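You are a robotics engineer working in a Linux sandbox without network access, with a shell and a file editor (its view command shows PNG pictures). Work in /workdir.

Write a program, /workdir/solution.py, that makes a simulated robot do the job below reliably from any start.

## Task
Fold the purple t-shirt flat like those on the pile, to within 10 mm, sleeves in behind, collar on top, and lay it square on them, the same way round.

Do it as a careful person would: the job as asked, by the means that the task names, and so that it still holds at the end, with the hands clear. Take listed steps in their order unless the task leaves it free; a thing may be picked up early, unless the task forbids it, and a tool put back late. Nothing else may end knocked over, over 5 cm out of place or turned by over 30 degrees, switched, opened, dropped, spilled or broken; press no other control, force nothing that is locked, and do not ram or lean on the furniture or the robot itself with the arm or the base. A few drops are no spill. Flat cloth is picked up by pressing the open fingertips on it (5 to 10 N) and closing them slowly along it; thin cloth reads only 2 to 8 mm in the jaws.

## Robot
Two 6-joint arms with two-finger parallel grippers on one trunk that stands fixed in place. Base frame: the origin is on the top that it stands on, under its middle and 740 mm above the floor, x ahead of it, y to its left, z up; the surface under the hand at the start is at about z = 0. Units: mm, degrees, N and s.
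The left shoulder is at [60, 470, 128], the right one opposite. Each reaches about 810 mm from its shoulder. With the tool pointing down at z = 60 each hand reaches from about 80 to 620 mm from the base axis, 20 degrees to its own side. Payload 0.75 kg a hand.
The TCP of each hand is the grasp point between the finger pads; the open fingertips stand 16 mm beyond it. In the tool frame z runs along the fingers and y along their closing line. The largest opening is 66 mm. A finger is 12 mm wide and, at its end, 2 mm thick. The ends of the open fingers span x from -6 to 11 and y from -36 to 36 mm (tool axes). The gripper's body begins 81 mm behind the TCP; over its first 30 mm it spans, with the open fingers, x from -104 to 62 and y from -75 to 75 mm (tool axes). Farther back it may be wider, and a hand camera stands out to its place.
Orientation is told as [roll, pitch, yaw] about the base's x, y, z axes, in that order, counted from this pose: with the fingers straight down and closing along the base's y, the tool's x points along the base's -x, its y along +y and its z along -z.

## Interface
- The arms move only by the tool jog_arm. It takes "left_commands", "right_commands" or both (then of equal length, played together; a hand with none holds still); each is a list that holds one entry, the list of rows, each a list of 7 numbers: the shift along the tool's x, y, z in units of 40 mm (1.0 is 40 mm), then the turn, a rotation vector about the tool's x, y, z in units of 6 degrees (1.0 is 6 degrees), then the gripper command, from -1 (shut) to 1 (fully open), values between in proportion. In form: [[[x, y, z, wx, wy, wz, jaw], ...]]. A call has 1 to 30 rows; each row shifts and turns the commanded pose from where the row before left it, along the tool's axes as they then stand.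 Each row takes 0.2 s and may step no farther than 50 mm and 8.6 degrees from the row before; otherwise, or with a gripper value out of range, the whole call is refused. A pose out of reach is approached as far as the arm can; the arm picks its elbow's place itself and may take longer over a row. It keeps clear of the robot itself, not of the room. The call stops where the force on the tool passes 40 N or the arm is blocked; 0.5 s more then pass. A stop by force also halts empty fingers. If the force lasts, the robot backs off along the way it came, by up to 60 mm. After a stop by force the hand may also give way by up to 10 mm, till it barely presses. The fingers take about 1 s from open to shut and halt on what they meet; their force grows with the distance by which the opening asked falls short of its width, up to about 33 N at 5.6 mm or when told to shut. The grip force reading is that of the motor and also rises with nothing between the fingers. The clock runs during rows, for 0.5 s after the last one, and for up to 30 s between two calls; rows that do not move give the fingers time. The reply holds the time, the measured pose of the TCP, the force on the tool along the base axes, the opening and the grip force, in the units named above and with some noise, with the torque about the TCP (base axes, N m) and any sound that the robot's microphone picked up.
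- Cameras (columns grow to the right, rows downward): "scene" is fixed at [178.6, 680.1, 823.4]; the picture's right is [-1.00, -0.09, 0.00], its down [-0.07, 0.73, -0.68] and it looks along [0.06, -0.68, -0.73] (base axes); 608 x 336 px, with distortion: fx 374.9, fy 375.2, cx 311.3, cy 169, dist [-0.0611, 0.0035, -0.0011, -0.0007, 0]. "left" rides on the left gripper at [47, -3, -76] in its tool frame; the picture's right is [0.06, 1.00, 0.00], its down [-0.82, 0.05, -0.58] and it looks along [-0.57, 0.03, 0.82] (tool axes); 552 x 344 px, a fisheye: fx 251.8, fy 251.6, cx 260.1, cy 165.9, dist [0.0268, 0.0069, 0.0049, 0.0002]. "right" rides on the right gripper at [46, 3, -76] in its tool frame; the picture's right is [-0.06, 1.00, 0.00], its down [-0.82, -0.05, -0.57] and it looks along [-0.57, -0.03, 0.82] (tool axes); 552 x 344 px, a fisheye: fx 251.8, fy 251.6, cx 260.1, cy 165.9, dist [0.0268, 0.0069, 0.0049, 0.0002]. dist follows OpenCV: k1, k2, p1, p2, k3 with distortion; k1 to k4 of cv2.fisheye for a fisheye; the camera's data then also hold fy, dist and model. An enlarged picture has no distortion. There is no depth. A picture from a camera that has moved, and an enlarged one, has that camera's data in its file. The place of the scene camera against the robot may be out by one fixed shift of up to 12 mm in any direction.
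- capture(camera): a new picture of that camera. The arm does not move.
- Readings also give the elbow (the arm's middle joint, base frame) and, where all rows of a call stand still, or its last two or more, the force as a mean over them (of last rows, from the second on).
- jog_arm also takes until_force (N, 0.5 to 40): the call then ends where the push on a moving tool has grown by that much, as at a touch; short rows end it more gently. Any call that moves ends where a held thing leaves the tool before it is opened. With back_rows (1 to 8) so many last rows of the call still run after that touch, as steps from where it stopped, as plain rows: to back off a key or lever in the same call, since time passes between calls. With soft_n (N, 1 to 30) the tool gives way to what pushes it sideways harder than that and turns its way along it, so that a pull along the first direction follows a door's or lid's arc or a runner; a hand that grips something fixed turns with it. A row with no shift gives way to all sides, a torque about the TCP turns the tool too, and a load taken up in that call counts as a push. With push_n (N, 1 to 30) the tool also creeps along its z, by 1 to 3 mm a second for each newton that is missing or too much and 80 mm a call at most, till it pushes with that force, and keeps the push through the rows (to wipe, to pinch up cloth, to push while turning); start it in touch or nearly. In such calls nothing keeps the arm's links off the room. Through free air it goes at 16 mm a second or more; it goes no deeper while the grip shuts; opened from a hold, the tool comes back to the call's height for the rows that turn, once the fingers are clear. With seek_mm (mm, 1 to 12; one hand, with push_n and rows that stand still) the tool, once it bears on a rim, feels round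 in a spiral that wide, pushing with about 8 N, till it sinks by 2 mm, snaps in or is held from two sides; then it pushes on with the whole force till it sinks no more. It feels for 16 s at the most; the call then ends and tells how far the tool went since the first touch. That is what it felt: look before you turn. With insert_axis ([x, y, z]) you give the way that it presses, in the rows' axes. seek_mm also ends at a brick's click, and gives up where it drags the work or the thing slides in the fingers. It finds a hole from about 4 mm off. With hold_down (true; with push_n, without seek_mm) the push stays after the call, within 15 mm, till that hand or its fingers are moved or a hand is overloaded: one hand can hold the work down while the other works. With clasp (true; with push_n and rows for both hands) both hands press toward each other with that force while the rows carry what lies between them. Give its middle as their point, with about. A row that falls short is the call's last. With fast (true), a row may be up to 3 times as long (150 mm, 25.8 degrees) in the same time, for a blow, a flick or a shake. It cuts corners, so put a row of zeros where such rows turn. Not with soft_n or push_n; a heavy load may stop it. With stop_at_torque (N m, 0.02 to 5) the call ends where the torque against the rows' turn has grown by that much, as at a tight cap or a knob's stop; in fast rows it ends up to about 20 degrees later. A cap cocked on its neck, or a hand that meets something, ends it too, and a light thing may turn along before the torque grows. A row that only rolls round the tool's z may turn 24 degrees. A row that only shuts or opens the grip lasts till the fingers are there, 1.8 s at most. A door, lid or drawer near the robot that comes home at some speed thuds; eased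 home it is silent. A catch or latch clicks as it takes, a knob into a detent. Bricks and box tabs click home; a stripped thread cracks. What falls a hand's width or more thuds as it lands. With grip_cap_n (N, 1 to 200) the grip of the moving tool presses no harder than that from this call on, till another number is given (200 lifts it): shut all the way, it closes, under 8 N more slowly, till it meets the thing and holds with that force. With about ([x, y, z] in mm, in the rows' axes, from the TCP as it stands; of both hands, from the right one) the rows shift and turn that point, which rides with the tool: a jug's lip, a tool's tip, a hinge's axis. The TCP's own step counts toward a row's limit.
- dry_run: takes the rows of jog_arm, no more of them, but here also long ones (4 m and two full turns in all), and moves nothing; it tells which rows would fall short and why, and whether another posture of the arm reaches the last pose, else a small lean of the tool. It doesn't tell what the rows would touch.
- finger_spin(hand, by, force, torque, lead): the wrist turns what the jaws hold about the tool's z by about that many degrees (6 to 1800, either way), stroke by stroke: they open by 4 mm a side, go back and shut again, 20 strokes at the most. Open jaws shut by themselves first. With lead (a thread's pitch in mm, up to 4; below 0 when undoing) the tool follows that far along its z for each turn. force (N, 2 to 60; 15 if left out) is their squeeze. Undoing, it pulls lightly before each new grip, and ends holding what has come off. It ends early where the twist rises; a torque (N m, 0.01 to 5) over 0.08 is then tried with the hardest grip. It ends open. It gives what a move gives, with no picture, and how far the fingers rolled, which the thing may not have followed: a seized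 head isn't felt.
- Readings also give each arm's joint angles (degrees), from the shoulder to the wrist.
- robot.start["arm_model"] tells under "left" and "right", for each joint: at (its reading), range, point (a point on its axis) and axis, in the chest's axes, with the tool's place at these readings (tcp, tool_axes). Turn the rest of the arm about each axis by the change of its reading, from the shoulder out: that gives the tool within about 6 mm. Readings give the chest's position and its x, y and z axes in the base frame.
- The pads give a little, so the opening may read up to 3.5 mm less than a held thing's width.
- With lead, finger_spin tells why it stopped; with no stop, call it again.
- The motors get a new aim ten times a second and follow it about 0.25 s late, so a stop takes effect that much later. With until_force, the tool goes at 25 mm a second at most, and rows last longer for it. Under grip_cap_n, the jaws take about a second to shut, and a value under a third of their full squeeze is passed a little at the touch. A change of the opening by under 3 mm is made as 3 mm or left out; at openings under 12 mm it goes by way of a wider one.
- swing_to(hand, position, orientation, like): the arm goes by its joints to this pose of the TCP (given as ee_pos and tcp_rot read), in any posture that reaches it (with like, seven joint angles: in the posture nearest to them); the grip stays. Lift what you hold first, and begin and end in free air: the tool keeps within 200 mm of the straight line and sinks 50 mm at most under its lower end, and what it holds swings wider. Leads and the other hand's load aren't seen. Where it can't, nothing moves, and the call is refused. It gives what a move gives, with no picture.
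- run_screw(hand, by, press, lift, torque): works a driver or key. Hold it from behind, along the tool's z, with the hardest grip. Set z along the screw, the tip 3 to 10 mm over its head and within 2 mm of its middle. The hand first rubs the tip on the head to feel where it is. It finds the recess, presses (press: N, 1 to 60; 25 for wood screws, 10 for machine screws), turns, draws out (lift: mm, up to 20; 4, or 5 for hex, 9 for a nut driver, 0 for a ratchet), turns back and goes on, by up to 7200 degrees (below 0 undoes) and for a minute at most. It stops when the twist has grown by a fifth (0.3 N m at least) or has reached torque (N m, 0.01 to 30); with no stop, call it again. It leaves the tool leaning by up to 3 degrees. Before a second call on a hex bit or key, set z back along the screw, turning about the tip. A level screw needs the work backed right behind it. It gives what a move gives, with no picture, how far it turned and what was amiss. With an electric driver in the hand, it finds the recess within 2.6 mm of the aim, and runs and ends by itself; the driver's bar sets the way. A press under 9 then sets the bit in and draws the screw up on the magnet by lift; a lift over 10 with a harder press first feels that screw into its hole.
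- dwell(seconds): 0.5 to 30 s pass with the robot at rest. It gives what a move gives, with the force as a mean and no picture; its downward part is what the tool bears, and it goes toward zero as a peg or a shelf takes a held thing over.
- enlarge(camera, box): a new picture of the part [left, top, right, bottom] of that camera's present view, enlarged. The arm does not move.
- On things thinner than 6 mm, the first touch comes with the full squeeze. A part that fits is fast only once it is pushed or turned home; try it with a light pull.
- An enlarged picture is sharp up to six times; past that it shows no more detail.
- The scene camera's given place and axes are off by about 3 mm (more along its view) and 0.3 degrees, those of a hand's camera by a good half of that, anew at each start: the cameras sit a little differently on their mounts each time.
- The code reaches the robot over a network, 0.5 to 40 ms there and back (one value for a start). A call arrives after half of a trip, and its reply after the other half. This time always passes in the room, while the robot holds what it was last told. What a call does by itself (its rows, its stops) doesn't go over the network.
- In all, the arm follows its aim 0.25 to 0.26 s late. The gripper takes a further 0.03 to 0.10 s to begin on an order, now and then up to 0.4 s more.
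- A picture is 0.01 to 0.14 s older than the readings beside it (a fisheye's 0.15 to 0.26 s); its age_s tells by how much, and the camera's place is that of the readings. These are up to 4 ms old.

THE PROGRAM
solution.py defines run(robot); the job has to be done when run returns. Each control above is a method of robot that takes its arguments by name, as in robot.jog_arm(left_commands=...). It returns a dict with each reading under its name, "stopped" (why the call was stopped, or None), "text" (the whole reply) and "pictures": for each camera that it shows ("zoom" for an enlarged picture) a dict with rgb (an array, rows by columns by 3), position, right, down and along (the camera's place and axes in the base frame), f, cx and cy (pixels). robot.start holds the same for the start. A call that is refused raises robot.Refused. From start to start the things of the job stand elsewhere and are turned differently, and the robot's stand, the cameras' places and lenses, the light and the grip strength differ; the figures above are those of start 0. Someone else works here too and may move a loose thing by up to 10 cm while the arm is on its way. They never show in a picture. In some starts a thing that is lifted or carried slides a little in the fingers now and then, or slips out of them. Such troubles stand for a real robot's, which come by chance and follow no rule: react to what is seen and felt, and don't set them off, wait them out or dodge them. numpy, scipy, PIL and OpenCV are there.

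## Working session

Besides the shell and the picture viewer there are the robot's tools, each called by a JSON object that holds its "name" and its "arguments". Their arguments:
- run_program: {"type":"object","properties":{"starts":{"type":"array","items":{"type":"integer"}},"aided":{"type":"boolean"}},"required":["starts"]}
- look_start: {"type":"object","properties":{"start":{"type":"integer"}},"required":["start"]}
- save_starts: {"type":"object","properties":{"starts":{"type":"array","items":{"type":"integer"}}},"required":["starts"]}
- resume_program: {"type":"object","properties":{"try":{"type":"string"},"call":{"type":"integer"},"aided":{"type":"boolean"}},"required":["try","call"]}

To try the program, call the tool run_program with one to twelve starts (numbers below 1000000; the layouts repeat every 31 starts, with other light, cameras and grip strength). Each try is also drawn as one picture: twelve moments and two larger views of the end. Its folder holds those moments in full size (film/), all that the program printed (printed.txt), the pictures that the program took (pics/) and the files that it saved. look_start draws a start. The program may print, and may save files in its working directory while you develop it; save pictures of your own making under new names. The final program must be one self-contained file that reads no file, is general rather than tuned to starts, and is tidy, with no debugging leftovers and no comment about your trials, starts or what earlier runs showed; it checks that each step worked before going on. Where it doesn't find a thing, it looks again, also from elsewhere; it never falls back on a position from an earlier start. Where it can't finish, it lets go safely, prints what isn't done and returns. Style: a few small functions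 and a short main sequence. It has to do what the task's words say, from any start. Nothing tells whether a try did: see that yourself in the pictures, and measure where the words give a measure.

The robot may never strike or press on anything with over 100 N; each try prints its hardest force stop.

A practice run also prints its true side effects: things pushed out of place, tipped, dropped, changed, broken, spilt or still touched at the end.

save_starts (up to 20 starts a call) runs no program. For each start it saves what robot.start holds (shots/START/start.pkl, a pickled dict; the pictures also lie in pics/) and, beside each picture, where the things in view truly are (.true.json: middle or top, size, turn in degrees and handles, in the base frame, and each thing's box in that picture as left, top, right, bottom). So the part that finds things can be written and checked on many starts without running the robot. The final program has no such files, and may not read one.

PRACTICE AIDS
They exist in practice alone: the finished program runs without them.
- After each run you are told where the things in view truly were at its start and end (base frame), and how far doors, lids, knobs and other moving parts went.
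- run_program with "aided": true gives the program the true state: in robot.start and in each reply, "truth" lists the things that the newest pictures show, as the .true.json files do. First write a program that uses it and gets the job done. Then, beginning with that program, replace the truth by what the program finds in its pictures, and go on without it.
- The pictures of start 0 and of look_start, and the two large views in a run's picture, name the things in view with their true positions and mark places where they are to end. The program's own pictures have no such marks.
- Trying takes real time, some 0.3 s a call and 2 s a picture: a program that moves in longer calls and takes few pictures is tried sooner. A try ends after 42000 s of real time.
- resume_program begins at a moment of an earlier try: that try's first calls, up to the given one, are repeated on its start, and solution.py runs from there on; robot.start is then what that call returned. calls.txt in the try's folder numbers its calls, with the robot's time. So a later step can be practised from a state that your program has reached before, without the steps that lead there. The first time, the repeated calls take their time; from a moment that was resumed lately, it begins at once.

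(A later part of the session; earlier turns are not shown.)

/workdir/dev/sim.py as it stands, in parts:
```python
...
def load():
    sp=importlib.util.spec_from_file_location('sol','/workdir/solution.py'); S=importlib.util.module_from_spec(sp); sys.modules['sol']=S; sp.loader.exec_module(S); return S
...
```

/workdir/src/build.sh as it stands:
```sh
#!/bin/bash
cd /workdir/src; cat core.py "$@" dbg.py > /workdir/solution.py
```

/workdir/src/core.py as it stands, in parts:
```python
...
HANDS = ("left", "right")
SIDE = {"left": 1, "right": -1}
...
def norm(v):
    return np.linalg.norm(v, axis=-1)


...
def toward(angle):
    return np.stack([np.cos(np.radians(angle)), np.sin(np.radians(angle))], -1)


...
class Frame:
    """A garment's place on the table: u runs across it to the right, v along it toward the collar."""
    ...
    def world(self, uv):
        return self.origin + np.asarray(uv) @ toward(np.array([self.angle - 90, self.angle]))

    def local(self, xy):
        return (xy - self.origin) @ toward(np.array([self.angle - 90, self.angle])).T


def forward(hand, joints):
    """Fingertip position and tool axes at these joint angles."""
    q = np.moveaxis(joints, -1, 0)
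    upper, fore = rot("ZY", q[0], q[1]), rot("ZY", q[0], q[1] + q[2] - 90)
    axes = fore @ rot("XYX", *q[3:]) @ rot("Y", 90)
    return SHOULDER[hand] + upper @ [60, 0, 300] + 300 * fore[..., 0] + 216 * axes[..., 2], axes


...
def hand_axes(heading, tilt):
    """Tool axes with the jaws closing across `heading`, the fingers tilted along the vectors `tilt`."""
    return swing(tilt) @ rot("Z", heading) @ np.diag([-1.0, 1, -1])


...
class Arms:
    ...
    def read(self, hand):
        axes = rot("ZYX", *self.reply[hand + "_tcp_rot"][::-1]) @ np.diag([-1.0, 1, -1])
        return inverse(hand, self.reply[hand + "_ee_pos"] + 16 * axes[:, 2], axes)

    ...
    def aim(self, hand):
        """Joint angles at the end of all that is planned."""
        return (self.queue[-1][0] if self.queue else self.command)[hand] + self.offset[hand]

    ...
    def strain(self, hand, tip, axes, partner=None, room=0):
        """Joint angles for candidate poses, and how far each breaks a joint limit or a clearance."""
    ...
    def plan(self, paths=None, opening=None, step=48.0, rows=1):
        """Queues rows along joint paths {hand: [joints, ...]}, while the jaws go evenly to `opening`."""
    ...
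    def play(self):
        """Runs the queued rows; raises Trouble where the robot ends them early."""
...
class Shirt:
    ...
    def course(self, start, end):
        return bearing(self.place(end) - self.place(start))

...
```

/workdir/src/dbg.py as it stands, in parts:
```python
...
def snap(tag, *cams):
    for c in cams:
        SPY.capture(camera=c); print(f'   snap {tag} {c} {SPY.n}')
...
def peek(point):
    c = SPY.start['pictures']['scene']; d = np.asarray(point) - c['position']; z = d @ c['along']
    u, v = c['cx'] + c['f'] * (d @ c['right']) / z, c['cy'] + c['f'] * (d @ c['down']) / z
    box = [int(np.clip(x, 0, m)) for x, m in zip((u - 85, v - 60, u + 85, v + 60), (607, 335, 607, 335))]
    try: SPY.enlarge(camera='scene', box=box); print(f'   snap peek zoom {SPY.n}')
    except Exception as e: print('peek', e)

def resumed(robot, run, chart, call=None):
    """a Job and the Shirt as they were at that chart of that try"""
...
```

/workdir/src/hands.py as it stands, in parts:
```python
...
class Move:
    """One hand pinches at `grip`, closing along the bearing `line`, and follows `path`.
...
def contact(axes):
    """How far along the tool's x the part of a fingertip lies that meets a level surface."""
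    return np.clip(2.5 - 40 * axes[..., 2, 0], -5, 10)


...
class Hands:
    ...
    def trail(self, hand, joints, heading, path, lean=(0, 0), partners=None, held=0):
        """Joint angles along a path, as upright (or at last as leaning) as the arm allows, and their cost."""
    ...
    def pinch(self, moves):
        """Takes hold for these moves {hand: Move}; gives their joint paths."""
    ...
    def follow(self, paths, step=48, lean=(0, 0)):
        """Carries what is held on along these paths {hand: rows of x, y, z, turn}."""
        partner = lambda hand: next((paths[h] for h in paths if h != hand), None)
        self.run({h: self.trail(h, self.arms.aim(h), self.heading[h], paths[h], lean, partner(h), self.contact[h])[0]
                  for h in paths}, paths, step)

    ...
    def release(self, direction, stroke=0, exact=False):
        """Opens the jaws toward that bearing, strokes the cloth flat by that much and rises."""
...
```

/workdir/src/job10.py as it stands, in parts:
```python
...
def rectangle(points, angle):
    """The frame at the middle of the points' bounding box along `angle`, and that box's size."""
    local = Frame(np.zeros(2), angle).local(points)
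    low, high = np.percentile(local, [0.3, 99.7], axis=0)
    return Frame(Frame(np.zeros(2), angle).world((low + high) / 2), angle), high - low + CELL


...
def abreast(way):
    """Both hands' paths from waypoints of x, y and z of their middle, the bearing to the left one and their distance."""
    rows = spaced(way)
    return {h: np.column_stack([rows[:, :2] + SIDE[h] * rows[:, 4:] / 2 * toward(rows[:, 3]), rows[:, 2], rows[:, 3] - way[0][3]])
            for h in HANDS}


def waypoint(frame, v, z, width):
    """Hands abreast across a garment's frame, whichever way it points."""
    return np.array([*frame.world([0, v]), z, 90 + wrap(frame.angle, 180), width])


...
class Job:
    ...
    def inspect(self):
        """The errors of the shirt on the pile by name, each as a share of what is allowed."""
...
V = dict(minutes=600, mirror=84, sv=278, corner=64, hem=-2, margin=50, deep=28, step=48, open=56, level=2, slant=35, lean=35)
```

View /tmp/a.png

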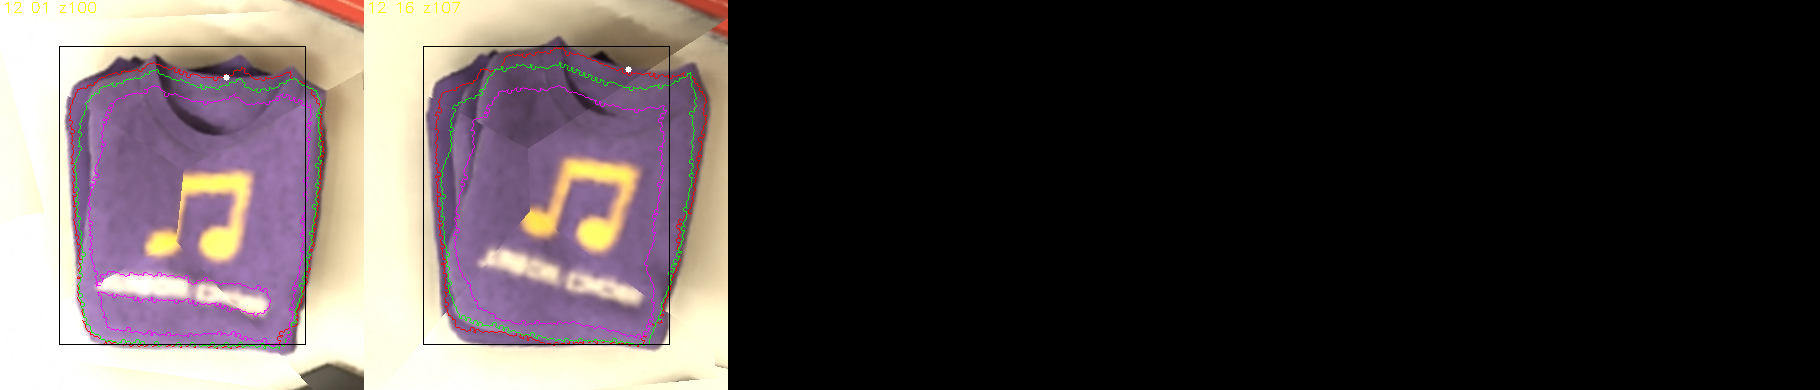

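```bash
cd /workdir/dev; cat gaps.py; ls ../runs | tr '\n' ' '; cat ../runs/026_start12/pics/528_left.json | head -50
```

```text
import sys,glob,re,numpy as np,os,pickle
for run in sys.argv[1:]:
  for d in sorted(glob.glob(f'/workdir/runs/{run}_start*')):
    L=open(d+'/log.txt').read().split('\n')
    for i,l in enumerate(L):
        if 'pinch<carry<transfer' in l and 'touch<' not in l:
            g=re.findall(r'gap=([\d.]+)',l); F=re.findall(r'F=\[(.*?)\]',l); lag=re.findall(r'array\(\[(.*?)\]',L[i-1])
            nx=next((x for x in L[i:i+60] if x.startswith('== chart')),''); g2=re.findall(r'gap=([\d.]+)',next(x for x in L[i+1:] if x.startswith('#')))
            half=[x for x in L[:i] if 'pinch<carry<flip<fold_half' in x and 'touch<' not in x]
            res=''
            if '_end' in nx:
                c=pickle.load(open(f"{d}/c{nx.split()[2]}.pkl",'rb')); t=c['pile']; A=np.radians(t['yaw']+90); M=np.array([[np.sin(A),-np.cos(A)],[np.cos(A),np.sin(A)]])
                res=f"neck {((np.array(c['truth']['neck'][:2])-t['centre'][:2])@M.T).round()} pile {t['centre'][:2]}"
            print(d[14:].replace('_start','/').ljust(7),nx.split()[2] if nx else '','gap',*g,'->',*g2,'Fz',*[f.split(',')[2] for f in F],'lagz',*[x.split(',')[2].strip() for x in lag],res)
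002_start1 004_start2 005_start10 005_start14 005_start2 005_start4 006_start12 006_start14 006_start16 006_start18 006_start19 006_start2 006_start21 006_start25 006_start4 006_start6 006_start7 006_start8 007_start11 007_start17 007_start2 007_start22 007_start29 007_start5 008_start0 008_start1 008_start12 008_start15 008_start16 008_start19 008_start27 008_start28 008_start3 008_start7 008_start8 008_start9 009_start0 009_start1 009_start12 009_start15 009_start16 009_start19 009_start2 009_start20 009_start27 009_start7 009_start8 009_start9 010_start0 010_start1 010_start12 010_start15 010_start16 010_start19 010_start2 010_start20 010_start27 010_start7 010_start8 010_start9 011_start0 011_start1 011_start12 011_start14 011_start20 011_start24 011_start26 011_start27 011_start28 011_start30 011_start6 011_start9 012_start20 013_start27 014_start30 015_start0 015_start11 015_start22 015_start24 016_start0 016_start1 016_start12 016_start14 016_start20 016_start21 016_start24 016_start26 016_start27 016_start3 016_start6 016_start9 017_start0 017_start1 017_start12 017_start14 017_start20 017_start21 017_start24 017_start26 017_start27 017_start3 017_start6 017_start9 018_start0 018_start1 018_start11 018_start12 018_start14 018_start2 018_start20 018_start21 018_start24 018_start26 018_start27 018_start3 019_start12 020_start12 021_start12 022_start12 023_start12 024_start12 025_start12 026_start12 {"position": [356.8, -92.2, 377.4], "right": [-0.9504, -0.2472, 0.1891], "down": [-0.3089, 0.8221, -0.4783], "along": [-0.0372, -0.5129, -0.8576], "f": 251.8, "cx": 260.1, "cy": 165.9, "fy": 251.6, "dist": [0.0268, 0.0069, 0.0049, 0.0002], "model": "fisheye", "age_s": 0.191}
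```

```bash
cd /workdir/dev; cat > roll.py <<'E'
import sys,glob,re,numpy as np,os,pickle,json,sim
S=sim.load()
for run in sys.argv[1:]:
  for d in sorted(glob.glob(f'/workdir/runs/{run}_start*')):
    log=open(d+'/log.txt').read(); L=log.split('\n')
    files=sorted(f for f in glob.glob(d+'/pics/*.json') if '000_' not in f)
    jogs={int(x) for x in re.findall(r'^#(\d+) ',log,re.M)}; caps=[n for n in range(1,2000) if n not in jogs]
    last=max(int(x) for x in re.findall(r'^#(\d+) ',log,re.M))
    def axes(n,h):
        k=caps.index(n); ncap=len([c for c in caps if c<=last+1])
        fs=files
        if int(run)>=19:
            # resumed: pictures are numbered on; keep the tail
            idx=[int(os.path.basename(f)[:3]) for f in files]; fs=files[1:] if True else files
        J=json.load(open(fs[k])); assert h in fs[k],(fs[k],h,n)
        C=np.c_[J['right'],J['down'],J['along']]
        M=np.array([[0.06,1,0],[-0.82,0.05,-0.58],[-0.57,0.03,0.82]]).T if h=='left' else np.array([[-0.06,1,0],[-0.82,-0.05,-0.57],[-0.57,-0.03,0.82]]).T
        A=C@np.linalg.inv(M); return A, np.array(J['position'])-A@[47,0,-92]
    for i,l in enumerate(L):
        if 'pinch<carry<transfer' in l and 'touch<' not in l:
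            g=re.findall(r'gap=([\d.]+)',l); seg=[]
            for x in L[i:]:
                if x.startswith('== chart'): nx=x; break
                seg.append(x)
            else: continue
            if '_end' not in nx: continue
            sn={(t,c):int(n) for t,c,n in re.findall(r'snap (\w+) (\w+) (\d+)','\n'.join(seg))}
            c=pickle.load(open(f"{d}/c{nx.split()[2]}.pkl",'rb')); t=c['pile']; F=S.Frame(np.array(t['centre'][:2]),t['yaw']+90)
            neck=F.local(np.array(c['truth']['neck'][:2])); cor=F.local(np.array(c['truth']['own_corners'])[:,:2])
            out=''
            try:
              for tag in ('pinch','hang','held'):
                if (tag,'left') not in sn: out+=f' {tag} ---------'; continue
                (Al,pl),(Ar,pr)=axes(sn[tag,'left'],'left'),axes(sn[tag,'right'],'right'); u=(pr-pl)/np.linalg.norm(pr-pl)
                out+=f' {tag}'+''.join(' %4.0f'%np.degrees(np.arcsin(A[:,2]@u)) for A in (Al,Ar))
            except Exception as e: out+=str(e)
            g2=re.findall(r'gap=([\d.]+)',next(x for x in L[i+1:] if x.startswith('#')))
            print(d[14:].replace('_start','/').ljust(7),nx.split()[2][:2],'gap',*[x.rjust(4) for x in g2],out,'neck',neck.round(),'hem %.0f'%cor[:2,0].mean(),t['centre'][:2])
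E
python3 roll.py 016 017 018 019 020 021 022 023 024 025 026
```

```text
018/0   27 gap  6.3  1.8  pinch   16   -9 hang --------- held   26  -16 neck [-49. 111.] hem -32 [180.0, -184.0]
018/1   38 gap  4.9  6.5  pinch    7  -37 hang --------- held   35  -31 neck [  6. 108.] hem 29 [259.0, -279.0]
018/11  20 gap  3.6  5.8  pinch    8  -30 hang --------- held    8  -35 neck [-16. 102.] hem 10 [12.0, -202.0]
018/12  16 gap  3.8  6.6  pinch    9  -34 hang --------- held   49  -32 neck [ 32. 111.] hem -46 [257.0, -259.0]
018/2   23 gap  4.0  7.7  pinch    5  -32 hang --------- held    6  -34 neck [ 18. 111.] hem -1 [284.0, -121.0]
018/20  21 gap  1.5  6.8  pinch   11  -21 hang --------- held   33  -18 neck [ 65. 117.] hem 30 [186.0, -159.0]
018/20  40 gap  2.0  6.5  pinch   13  -25 hang --------- held   31  -22 neck [ 24. 122.] hem -31 [185.0, -160.0]
018/21  17 gap  3.1  5.4  pinch    1  -41 hang --------- held    8  -43 neck [  4. 121.] hem -20 [74.0, -206.0]
018/24  21 gap  4.1  6.7  pinch   10  -12 hang --------- held   25   -4 neck [ 12. 121.] hem -47 [111.0, -255.0]
018/26  26 gap  6.5  2.9  pinch   10  -32 hang --------- held    3  -36 neck [ -3. 117.] hem -12 [225.0, -190.0]
018/3   17 gap  1.6  7.2  pinch   13  -33 hang --------- held    3  -33 neck [45. 72.] hem 6 [233.0, -241.0]
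018/3   32 gap  3.2  6.4  pinch   13  -33 hang --------- held    4  -34 neck [ 39. 123.] hem 24 [221.0, -226.0]
023/12  07 gap  2.4  7.0  pinch   11  -57 hang --------- held   39  -52 neck [ 44. 112.] hem -10 [257.0, -259.0]
025/12  16 gap  3.1  7.3  pinch   11  -40 hang --------- held   45  -39 neck [60. 98.] hem 33 [257.0, -259.0]
026/12  01 gap  7.7  7.0  pinch   14  -23 hang   62   -9 held   47  -13 neck [31. 92.] hem 31 [257.0, -259.0]
```

```bash
cd /workdir/src; cat > x9.py <<'E'


def job(robot):
    j, shirt = resumed(robot, "025", "15", 203)
    arms, hands = j.arms, j.hands
    frame, size = rectangle(shirt.points, shirt.course([0, 215], [0, 425]))
    local = frame.local(shirt.points)
    low, high = np.percentile(local[local[:, 1] < 45 - size[1] / 2, 0], [1, 99])
    frame, width = Frame(frame.world([(low + high) / 2, 0]), frame.angle), high - low - V["margin"]
    fold = np.mean([local[abs(local[:, 0] - (low + high + side * width) / 2) < 8, 1].min() for side in (-1, 1)]) + V["deep"]
    pile, top = arms.pile, arms.pile_top
    way = np.array([(139, 228), (132, 201), (84, 171), (19, 125), (-34, 72), (-64, 36), (-79, 19)])
    way = way + (V["deep"] - 30) * np.array([(0, -1), (0, -1), (0.3, -1), (0.6, -0.7), (0.9, -0.4), (1, 0), (1, 0)])
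    way = [waypoint(pile, v, top + z, width + 6) for v, z in way]
    first = [waypoint(frame, fold, 0, width), waypoint(frame, -35, 148, width), waypoint(frame, 0, way[0][2], width)]
    paths = abreast(first + [way[0]])
    hands.pinch({h: Move(frame.world([SIDE[h] * width / 2, fold]), frame.angle + 180, paths[h], opening=V["open"], slack=0.5,
                         level=V["level"], slant=V["slant"]) for h in HANDS})
    spot = np.array([345, 120, 240, 17, width + 6])
    first[-1][2] = 240
    hands.follow(abreast(first + [spot]))

    def joints(h, point, roll, lean, dz=0, heading=None):
        axes = hand_axes(hands.heading[h] if heading is None else heading, -roll * toward(point[3]) + lean * toward(point[3] + 90))
        tip = np.append(point[:2] + SIDE[h] * point[4] / 2 * toward(point[3]), point[2] + SIDE[h] * dz / 2)
        q, cost = arms.strain(h, tip - hands.contact[h] * axes[:, 0], axes[None])
        print("   ", h, roll, q[0].round(), cost.round(1))
        return q[0]

    for rl, rr, dz in ((14, -23, 0), (38, -23, 0), (62, -23, 0), (62, -9, 0), (62, -50, 0), (38, -47, 0), (14, -23, 0), (14, -23, 20), (14, -23, 0)):
        arms.plan({"left": [joints("left", spot, rl, 20, dz)], "right": [joints("right", spot, rr, 20, dz)]})
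        arms.plan(rows=3)
        arms.play()
        print("POSE", rl, rr, dz, {h: arms.tip(h).round() for h in HANDS})
        peek([*spot[:2], 150])
    high = spot + [0, 0, way[0][2] - spot[2], 0, 0]
    hands.follow(abreast([spot, high, way[0]]))
    for k, point in enumerate(way):
        part = k / (len(way) - 1)
        rl = 56 - 12 * part
        arms.plan({"left": [joints("left", point, rl, -35 * part)], "right": [joints("right", point, -23 - 0.8 * (rl - 14), -35 * part)]})
        if k == 0:
            arms.plan(rows=3)
            arms.play()
            snap("hang", *HANDS); peek([*pile.origin, 160])
    arms.play()
    peek([*pile.origin, 100])
    hands.release(pile.angle + 180, 12, exact=True)
    print("ERRORS", {k: round(float(v), 2) for k, v in j.inspect().items()})
E
./build.sh hands.py job10.py x9.py; cat ../dev/dry.py | head -40
```

```text
"""dry.py START RUN CHART: run the resumed experiment on the kinematic stand-in"""
import sys,os,pickle,glob,numpy as np,sim,lib
from lib import A,Ro,R0,SH
n,run,ch=int(sys.argv[1]),sys.argv[2],sys.argv[3]
os.system(f'rm -rf /tmp/m_start{n}'); os.makedirs(f'/tmp/m_start{n}'); os.chdir(f'/tmp/m_start{n}')
os.environ['FLAT']='1'; S=sim.load(); m=sim.Sim(n,S); m.shapes=m.clip(*eval(os.environ.get("CLIP","-92,92")))
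c=pickle.load(open(glob.glob(f'/workdir/runs/{run}_start{n}/c{ch}_*.pkl')[0],'rb')); d,a,_=pickle.load(open(f"/workdir/runs/{run}_start{n}/s{os.environ.get('CALL',c['call'])}.state",'rb'))
for h in SH:
    t,R=S.forward(h,a['command'][h]); m.P[h]=[t-16*R[:,2],R]; m.d[h]=a['offset'][h]
m.start=dict(m.jog_arm(),truth=m.start['truth']); m.start['pictures']=m.r['pictures']; S.run(m)
```

```bash
cd /workdir/dev; CALL=203 CLIP="-84,84,215" timeout 500 python3 dry.py 12 025 15 2>&1 | tail -5; cut -c1-200 /tmp/m_start12/log.txt; grep -n "def clip" -A8 sim.py
```

```text
Sun Jan  3 01:14:47 2027
touch 121 {'left': (array([273., 243.]), 340, array([ 362., -146.,  292.,   42.]), array([ -57.,   32.,   50.,  -37.,   42., -154.])), 'right': (array([234., 134.]), 340, array([ 409., -258.,  292.,  
#1 touch<pinch t=7.0 dt=6.5 real=0 | l p=[345, 328, 196] F=[0, 0, 0] gap=58.10526315789474 | r p=[295, 20, 198] F=[0, 0, 1] gap=58.10526315789474 
#2 touch<pinch t=9.9 dt=2.9 real=0 | l p=[310, 228, 56] F=[0, 0, 0] gap=56.0 | r p=[265, 119, 61] F=[0, 0, 1] gap=56.0 
#3 touch<pinch t=11.0 dt=1.1 real=0 | l p=[310, 229, 24] F=[0, 0, 0] gap=56.0 | r p=[265, 119, 29] F=[0, 0, 1] gap=56.0 
lag {'left': array([0., 0., 0.]), 'right': array([-0. ,  0. ,  0.1])}
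#4 pinch<<module> t=13.1 dt=2.1 real=0 | l p=[288, 237, 1] F=[0, 0, 0] gap=3 | r p=[243, 127, 1] F=[0, 0, 1] gap=3 
   snap pinch left 5
   snap pinch right 6
#7 follow t=17.4 dt=4.3 real=0 | l p=[409, 130, 250] F=[0, 0, 0] gap=3 | r p=[287, 88, 243] F=[0, 0, 1] gap=3 
    left 14 [-44.  50.  11.  -4. 143. -63.] [74.5]
    right -23 [  70.   36.   36.   -6.   78. -127.] [0.]
#8 <module> t=23.9 dt=6.5 real=0 | l p=[425, 108, 197] F=[0, 0, 0] gap=3 | r p=[233, 124, 243] F=[0, 0, 1] gap=3 
#9 <module> t=28.0 dt=4.1 real=0 | l p=[427, 97, 167] F=[0, 0, 0] gap=3 | r p=[290, 95, 253] F=[0, 0, 1] gap=3 
POSE 14 -23 0 {'left': array([420., 111., 157.]), 'right': array([291., 103., 242.])}
   snap peek zoom 10
    left 38 [-37.  54.  11. -36. 149. -79.] [100.]
    right -23 [  70.   36.   36.   -6.   78. -127.] [0.]
#11 <module> t=29.9 dt=1.9 real=0 | l p=[406, 73, 154] F=[0, 0, 0] gap=3 
POSE 38 -23 0 {'left': array([396.,  83., 152.]), 'right': array([291., 103., 242.])}
   snap peek zoom 12
    left 62 [ -32.   61.   11.  -71.  150. -101.] [104.9]
    right -23 [  70.   36.   36.   -6.   78. -127.] [0.]
#13 <module> t=32.0 dt=2.1 real=0 | l p=[390, 51, 182] F=[0, 0, 0] gap=3 
POSE 62 -23 0 {'left': array([380.,  60., 188.]), 'right': array([291., 103., 242.])}
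   snap peek zoom 14
    left 62 [ -32.   61.   11.  -71.  150. -101.] [104.9]
    right -9 [  66.   49.   11.    6.   99. -129.] [32.6]
#15 <module> t=33.7 dt=1.7 real=0 | r p=[282, 69, 182] F=[0, 0, 1] gap=3 
POSE 62 -9 0 {'left': array([380.,  60., 188.]), 'right': array([279.,  75., 170.])}
   snap peek zoom 16
    left 62 [ -32.   61.   11.  -71.  150. -101.] [104.9]
    right -50 [  79.   23.   69.  -42.   50. -102.] [0.]
#17 <module> t=36.2 dt=2.5 real=0 | r p=[282, 94, 253] F=[0, 0, 1] gap=3 
POSE 62 -50 0 {'left': array([380.,  60., 188.]), 'right': array([290., 102., 244.])}
   snap peek zoom 18
    left 38 [-37.  54.  11. -36. 149. -79.] [100.]
    right -47 [  78.   24.   66.  -37.   52. -106.] [0.]
#19 <module> t=38.3 dt=2.1 real=0 | l p=[406, 73, 154] F=[0, 0, 0] gap=3 | r p=[283, 94, 253] F=[0, 0, 1] gap=3 
POSE 38 -47 0 {'left': array([396.,  83., 152.]), 'right': array([290., 103., 244.])}
   snap peek zoom 20
    left 14 [-44.  50.  11.  -4. 143. -63.] [74.5]
    right -23 [  70.   36.   36.   -6.   78. -127.] [0.]
#21 <module> t=40.2 dt=1.9 real=0 | l p=[427, 97, 167] F=[0, 0, 0] gap=3 | r p=[290, 95, 253] F=[0, 0, 1] gap=3 
POSE 14 -23 0 {'left': array([420., 111., 157.]), 'right': array([291., 103., 242.])}
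   snap peek zoom 22
    left 14 [-44.  49.  11.  -4. 144. -63.] [80.2]
    right -23 [  70.   35.   40.   -6.   75. -127.] [0.]
#23 <module> t=41.5 dt=1.3 real=0 | l p=[426, 97, 174] F=[0, 0, 0] gap=3 | r p=[290, 95, 243] F=[0, 0, 1] gap=3 
POSE 14 -23 20 {'left': array([420., 111., 164.]), 'right': array([291., 103., 232.])}
   snap peek zoom 24
    left 14 [-44.  50.  11.  -4. 143. -63.] [74.5]
    right -23 [  70.   36.   36.   -6.   78. -127.] [0.]
#25 <module> t=42.8 dt=1.3 real=0 | l p=[427, 97, 167] F=[0, 0, 0] gap=3 | r p=[290, 95, 253] F=[0, 0, 1] gap=3 
POSE 14 -23 0 {'left': array([420., 111., 157.]), 'right': array([291., 103., 242.])}
   snap peek zoom 26
#27 follow t=48.7 dt=5.9 real=0 | l p=[358, -144, 304] F=[0, 0, 0] gap=3 | r p=[399, -268, 298] F=[0, 0, 1] gap=3 
    left 56.0 [ -63.   35.   40.   -5.   49. -174.] [8.7]
    right -56.6 [  7.  12.  77.  56. 104.  82.] [0.]
#28 <module> t=55.2 dt=6.5 real=0 | l p=[351, -148, 305] F=[0, 0, 0] gap=3 | r p=[421, -290, 233] F=[0, 0, 1] gap=3 
#29 <module> t=58.3 dt=3.1 real=0 | l p=[352, -148, 310] F=[0, 0, 0] gap=3 | r p=[413, -270, 300] F=[0, 0, 1] gap=3 
   snap hang left 30
   snap hang right 31
   snap peek zoom 32
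    left 54.0 [ -66.   34.   46.    5.   46. -180.] [14.6]
    right -55.0 [ 6.  7. 88. 54. 96. 74.] [0.]
    left 52.0 [-73.  35.  49.  20.  46. 167.] [2.]
    right -53.400000000000006 [  3.  -5. 108.  54.  88.  63.] [0.]
    left 50.0 [-82.  41.  48.  36.  50. 153.] [0.]
    right -51.8 [ -2. -17. 129.  55.  82.  50.] [0.]
    left 48.0 [-89.  51.  39.  45.  57. 144.] [0.]
    right -50.2 [-10. -25. 148.  57.  77.  34.] [0.]
    left 46.0 [-93.  67.  16.  47.  69. 148.] [29.8]
    right -48.6 [-18. -27. 160.  59.  75.  18.] [8.1]
    left 44.0 [-95.  72.  11.  52.  75. 148.] [78.4]
    right -47.0 [-26. -29. 167.  60.  75.   6.] [39.1]
#33 <module> t=64.8 dt=6.5 real=0 | l p=[311, -166, 264] F=[0, 0, 0] gap=3 | r p=[375, -286, 256] F=[0, 0, 1] gap=3 
#34 <module> t=69.7 dt=4.9 real=0 | l p=[134, -209, 106] F=[0, 0, 0] gap=3 | r p=[196, -353, 92] F=[0, 0, 1] gap=3 
   snap peek zoom 35
   snap held left 36
   snap held right 37
#38 rise<release t=72.2 dt=2.5 real=0 | l p=[116, -212, 232] F=[0, 0, 0] gap=30.0 | r p=[180, -364, 220] F=[0, 0, 1] gap=30.0 
#39 take<pile_pictures<inspect t=78.7 dt=6.5 real=0 | l p=[366, 474, 308] F=[0, 0, 0] gap=30.0 | r p=[251, -346, 285] F=[0, 0, 1] gap=61.76470588235294 
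#40 take<pile_pictures<inspect t=80.4 dt=1.7 real=0 | l p=[304, 516, 306] F=[0, 0, 0] gap=30.0 | r p=[260, -331, 307] F=[0, 0, 1] gap=66.0 
#42 take<pile_pictures<inspect t=82.3 dt=1.9 real=0 | r p=[187, -175, 364] F=[0, 0, 1] gap=66.0 
#44 take<pile_pictures<inspect t=84.2 dt=1.9 real=0 | r p=[244, -186, 291] F=[0, 0, 1] gap=66.0 
#46 take<pile_pictures<inspect t=86.1 dt=1.9 real=0 | r p=[148, -274, 422] F=[0, 0, 1] gap=66.0 
#48 take<pile_pictures<inspect t=92.6 dt=6.5 real=0 | r p=[268, -188, 272] F=[0, 0, 1] gap=66.0 
#49 take<pile_pictures<inspect t=94.5 dt=1.9 real=0 | r p=[336, -194, 290] F=[0, 0, 1] gap=66.0 
#51 take<pile_pictures<inspect t=96.4 dt=1.9 real=0 | r p=[159, -258, 327] F=[0, 0, 1] gap=66.0 
#53 take<pile_pictures<inspect t=99.5 dt=3.1 real=0 | r p=[346, -421, 341] F=[0, 0, 1] gap=66.0 
#55 take<pile_pictures<inspect t=101.8 dt=2.3 real=0 | r p=[403, -168, 382] F=[0, 0, 1] gap=66.0 
== chart 01_end after call 56 {'centre': [107.0, 166.0, 30.0], 'top_z': 78.0, 'own_corners': [[80.0, 190.0, 2.0], [111.0, 240.0, 2.0], [79.0, 213.0, 23.0], [139.0, 153.0, 1.0]], 'lies_open': 0.21, 'ne
JUDGE no print 8219
ERRORS {'front': inf}
END Sun Jan  3 01:14:49 2027
```

```bash
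cd /workdir/src; python3 - <<'E'
s=open('x9.py').read()
a=s.index('    def joints'); b=s.index('    for rl, rr, dz')
s=s[:a]+'''    def joints(h, point, roll, lean, dz=0):
        tip = np.append(point[:2] + SIDE[h] * point[4] / 2 * toward(point[3]), [point[2] + SIDE[h] * dz / 2, 0])
        (q,), cost = hands.trail(h, arms.aim(h), hands.heading[h], [tip], -roll * toward(point[3]) + lean * toward(point[3] + 90), None, hands.contact[h])
        z = forward(h, q)[1][:2, 2]
        print("   ", h, roll, q.round(), round(cost), "roll %.0f lean %.0f" % tuple(np.degrees(np.arcsin([-z @ toward(point[3]), z @ toward(point[3] + 90)]))))
        return q

'''+s[b:]
s=s.replace('[345, 120, 240, 17,','[305, 110, 235, 13,').replace('rl, 20, dz','rl, 0, dz').replace('rr, 20, dz','rr, 0, dz').replace("first[-1][2] = 240","first[-1][2] = 235")
open('x9.py','w').write(s)
E
./build.sh hands.py job10.py x9.py; cd ../dev;  CALL=203 CLIP="-84,84,215" timeout 500 python3 dry.py 12 025 15 2>&1 | tail -5; cut -c1-200 /tmp/m_start12/log.txt | grep -v snap | head -70
```

```text
Sun Jan  3 01:15:16 2027
touch 121 {'left': (array([273., 243.]), 340, array([ 362., -146.,  292.,   42.]), array([ -57.,   32.,   50.,  -37.,   42., -154.])), 'right': (array([234., 134.]), 340, array([ 409., -258.,  292.,  
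#1 touch<pinch t=7.0 dt=6.5 real=0 | l p=[345, 328, 196] F=[0, 0, 0] gap=58.10526315789474 | r p=[295, 20, 198] F=[0, 0, 1] gap=58.10526315789474 
#2 touch<pinch t=9.9 dt=2.9 real=0 | l p=[310, 228, 56] F=[0, 0, 0] gap=56.0 | r p=[265, 119, 61] F=[0, 0, 1] gap=56.0 
#3 touch<pinch t=11.0 dt=1.1 real=0 | l p=[310, 229, 24] F=[0, 0, 0] gap=56.0 | r p=[265, 119, 29] F=[0, 0, 1] gap=56.0 
lag {'left': array([0., 0., 0.]), 'right': array([-0. ,  0. ,  0.1])}
#4 pinch<<module> t=13.1 dt=2.1 real=0 | l p=[288, 237, 1] F=[0, 0, 0] gap=3 | r p=[243, 127, 1] F=[0, 0, 1] gap=3 
#7 follow t=17.2 dt=4.1 real=0 | l p=[370, 113, 246] F=[0, 0, 0] gap=3 | r p=[246, 83, 238] F=[0, 0, 1] gap=3 
    left 14 [-41.  27.  49. -18. 110. -60.] 5 roll 17 lean -4
    right -23 [ 65.  12. 100.  98.  18. 146.] 68 roll -18 lean 64
#8 <module> t=18.5 dt=1.3 real=0 | l p=[370, 113, 246] F=[0, 0, 0] gap=3 | r p=[246, 83, 238] F=[0, 0, 1] gap=3 
POSE 14 -23 0 {'left': array([360., 123., 237.]), 'right': array([250.,  96., 237.])}
    left 38 [-35.  33.  45. -35. 116. -60.] 9 roll 35 lean -8
    right -23 [ 65.  12. 100.  98.  18. 146.] 68 roll -18 lean 64
#10 <module> t=20.2 dt=1.7 real=0 | l p=[373, 115, 242] F=[0, 0, 0] gap=3 
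POSE 38 -23 0 {'left': array([360., 123., 238.]), 'right': array([250.,  96., 237.])}
    left 62 [-28.  38.  50. -61. 119. -59.] 19 roll 60 lean -15
    right -23 [ 65.  12. 100.  98.  18. 146.] 68 roll -18 lean 64
#12 <module> t=22.1 dt=1.9 real=0 | l p=[375, 117, 234] F=[0, 0, 0] gap=3 
POSE 62 -23 0 {'left': array([362., 124., 239.]), 'right': array([250.,  96., 237.])}
    left 62 [-28.  38.  50. -61. 119. -59.] 19 roll 60 lean -15
    right -9 [ 65.  12. 100.  98.  18. 146.] 70 roll -18 lean 64
#14 <module> t=23.4 dt=1.3 real=0 | l p=[375, 117, 234] F=[0, 0, 0] gap=3 | r p=[246, 83, 238] F=[0, 0, 1] gap=3 
POSE 62 -9 0 {'left': array([362., 124., 239.]), 'right': array([250.,  96., 237.])}
    left 62 [-28.  38.  50. -61. 119. -59.] 19 roll 60 lean -15
    right -50 [ 65.  12. 100.  98.  18. 146.] 73 roll -18 lean 64
#16 <module> t=24.7 dt=1.3 real=0 | l p=[375, 117, 234] F=[0, 0, 0] gap=3 | r p=[246, 83, 238] F=[0, 0, 1] gap=3 
POSE 62 -50 0 {'left': array([362., 124., 239.]), 'right': array([250.,  96., 237.])}
    left 38 [-35.  33.  45. -35. 116. -60.] 9 roll 35 lean -8
    right -47 [ 65.  12. 100.  98.  18. 146.] 72 roll -18 lean 64
#18 <module> t=26.6 dt=1.9 real=0 | l p=[373, 115, 242] F=[0, 0, 0] gap=3 
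POSE 38 -47 0 {'left': array([360., 123., 238.]), 'right': array([250.,  96., 237.])}
    left 14 [-41.  27.  49. -18. 110. -60.] 6 roll 17 lean -4
    right -23 [ 65.  12. 100.  98.  18. 146.] 68 roll -18 lean 64
#20 <module> t=28.3 dt=1.7 real=0 | l p=[370, 113, 246] F=[0, 0, 0] gap=3 
POSE 14 -23 0 {'left': array([360., 123., 237.]), 'right': array([250.,  96., 237.])}
    left 14 [-41.  28.  46. -18. 112. -61.] 5 roll 17 lean -4
    right -23 [ 62.  14.  98.  94.  26. 154.] 71 roll -12 lean 68
#22 <module> t=29.6 dt=1.3 real=0 | l p=[369, 113, 256] F=[0, 0, 0] gap=3 | r p=[248, 82, 227] F=[0, 0, 1] gap=3 
POSE 14 -23 20 {'left': array([360., 123., 247.]), 'right': array([251.,  97., 226.])}
    left 14 [-41.  27.  49. -18. 110. -60.] 5 roll 17 lean -4
    right -23 [ 65.  12. 100.  98.  18. 146.] 68 roll -18 lean 64
#24 <module> t=30.9 dt=1.3 real=0 | l p=[370, 113, 246] F=[0, 0, 0] gap=3 | r p=[246, 83, 238] F=[0, 0, 1] gap=3 
POSE 14 -23 0 {'left': array([360., 123., 237.]), 'right': array([250.,  96., 237.])}
#26 follow t=37.4 dt=6.5 real=0 | l p=[358, -144, 304] F=[0, 0, 0] gap=3 | r p=[409, -262, 306] F=[0, 0, 1] gap=3 
    left 56.0 [ -59.   29.   57.  -29.   33. -156.] 13 roll 65 lean 8
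    right -56.6 [  8.  14.  72.  53. 107.  86.] 6 roll -53 lean 3
#27 <module> t=39.5 dt=2.1 real=0 | l p=[354, -144, 306] F=[0, 0, 0] gap=3 | r p=[414, -270, 301] F=[0, 0, 1] gap=3 
    left 54.0 [ -62.   27.   67.  -20.   19. -160.] 17 roll 68 lean 2
    right -55.0 [ 5.  7. 90. 57. 96. 72.] 3 roll -58 lean -6
    left 52.0 [ -65.   28.   69.  -30.   20. -156.] 25 roll 65 lean 8
    right -53.400000000000006 [  3.  -5. 110.  56.  87.  61.] 3 roll -54 lean -12
    left 50.0 [ -70.   31.   72.  -41.   17. -150.] 37 roll 60 lean 14
    right -51.8 [ -2. -14. 128.  55.  85.  50.] 5 roll -54 lean -12
    left 48.0 [ -74.   38.   64.  -31.   26. -165.] 45 roll 50 lean 18
    right -50.2 [-10. -23. 147.  56.  79.  34.] 3 roll -50 lean -18
    left 46.0 [ -77.   42.   66.  -32.   20. -165.] 66 roll 50 lean 18
    right -48.6 [-15. -22. 155.  55.  77.  24.] 8 roll -50 lean -18
    left 44.0 [ -76.   45.   63.  -48.   25. -153.] 64 roll 46 lean 25
    right -47.0 [-10. -20. 153.  47.  75.  33.] 24 roll -47 lean -10
#31 <module> t=42.4 dt=2.9 real=0 | l p=[154, -227, 92] F=[0, 0, 0] gap=3 | r p=[203, -353, 94] F=[0, 0, 1] gap=3 
#35 rise<release t=44.7 dt=2.3 real=0 | l p=[132, -236, 214] F=[0, 0, 0] gap=30.0 | r p=[183, -363, 220] F=[0, 0, 1] gap=30.0 
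#36 take<pile_pictures<inspect t=51.2 dt=6.5 real=0 | l p=[370, 449, 304] F=[0, 0, 0] gap=30.0 | r p=[252, -344, 283] F=[0, 0, 1] gap=61.76470588235294 
#37 take<pile_pictures<inspect t=52.9 dt=1.7 real=0 | l p=[304, 516, 306] F=[0, 0, 0] gap=30.0 | r p=[260, -331, 307] F=[0, 0, 1] gap=66.0 
#39 take<pile_pictures<inspect t=54.8 dt=1.9 real=0 | r p=[187, -175, 364] F=[0, 0, 1] gap=66.0 
#41 take<pile_pictures<inspect t=56.7 dt=1.9 real=0 | r p=[244, -186, 291] F=[0, 0, 1] gap=66.0 
#43 take<pile_pictures<inspect t=58.6 dt=1.9 real=0 | r p=[148, -274, 422] F=[0, 0, 1] gap=66.0 
#45 take<pile_pictures<inspect t=65.1 dt=6.5 real=0 | r p=[268, -188, 272] F=[0, 0, 1] gap=66.0 
#46 take<pile_pictures<inspect t=67.0 dt=1.9 real=0 | r p=[336, -194, 290] F=[0, 0, 1] gap=66.0 
#48 take<pile_pictures<inspect t=68.9 dt=1.9 real=0 | r p=[159, -258, 327] F=[0, 0, 1] gap=66.0 
```

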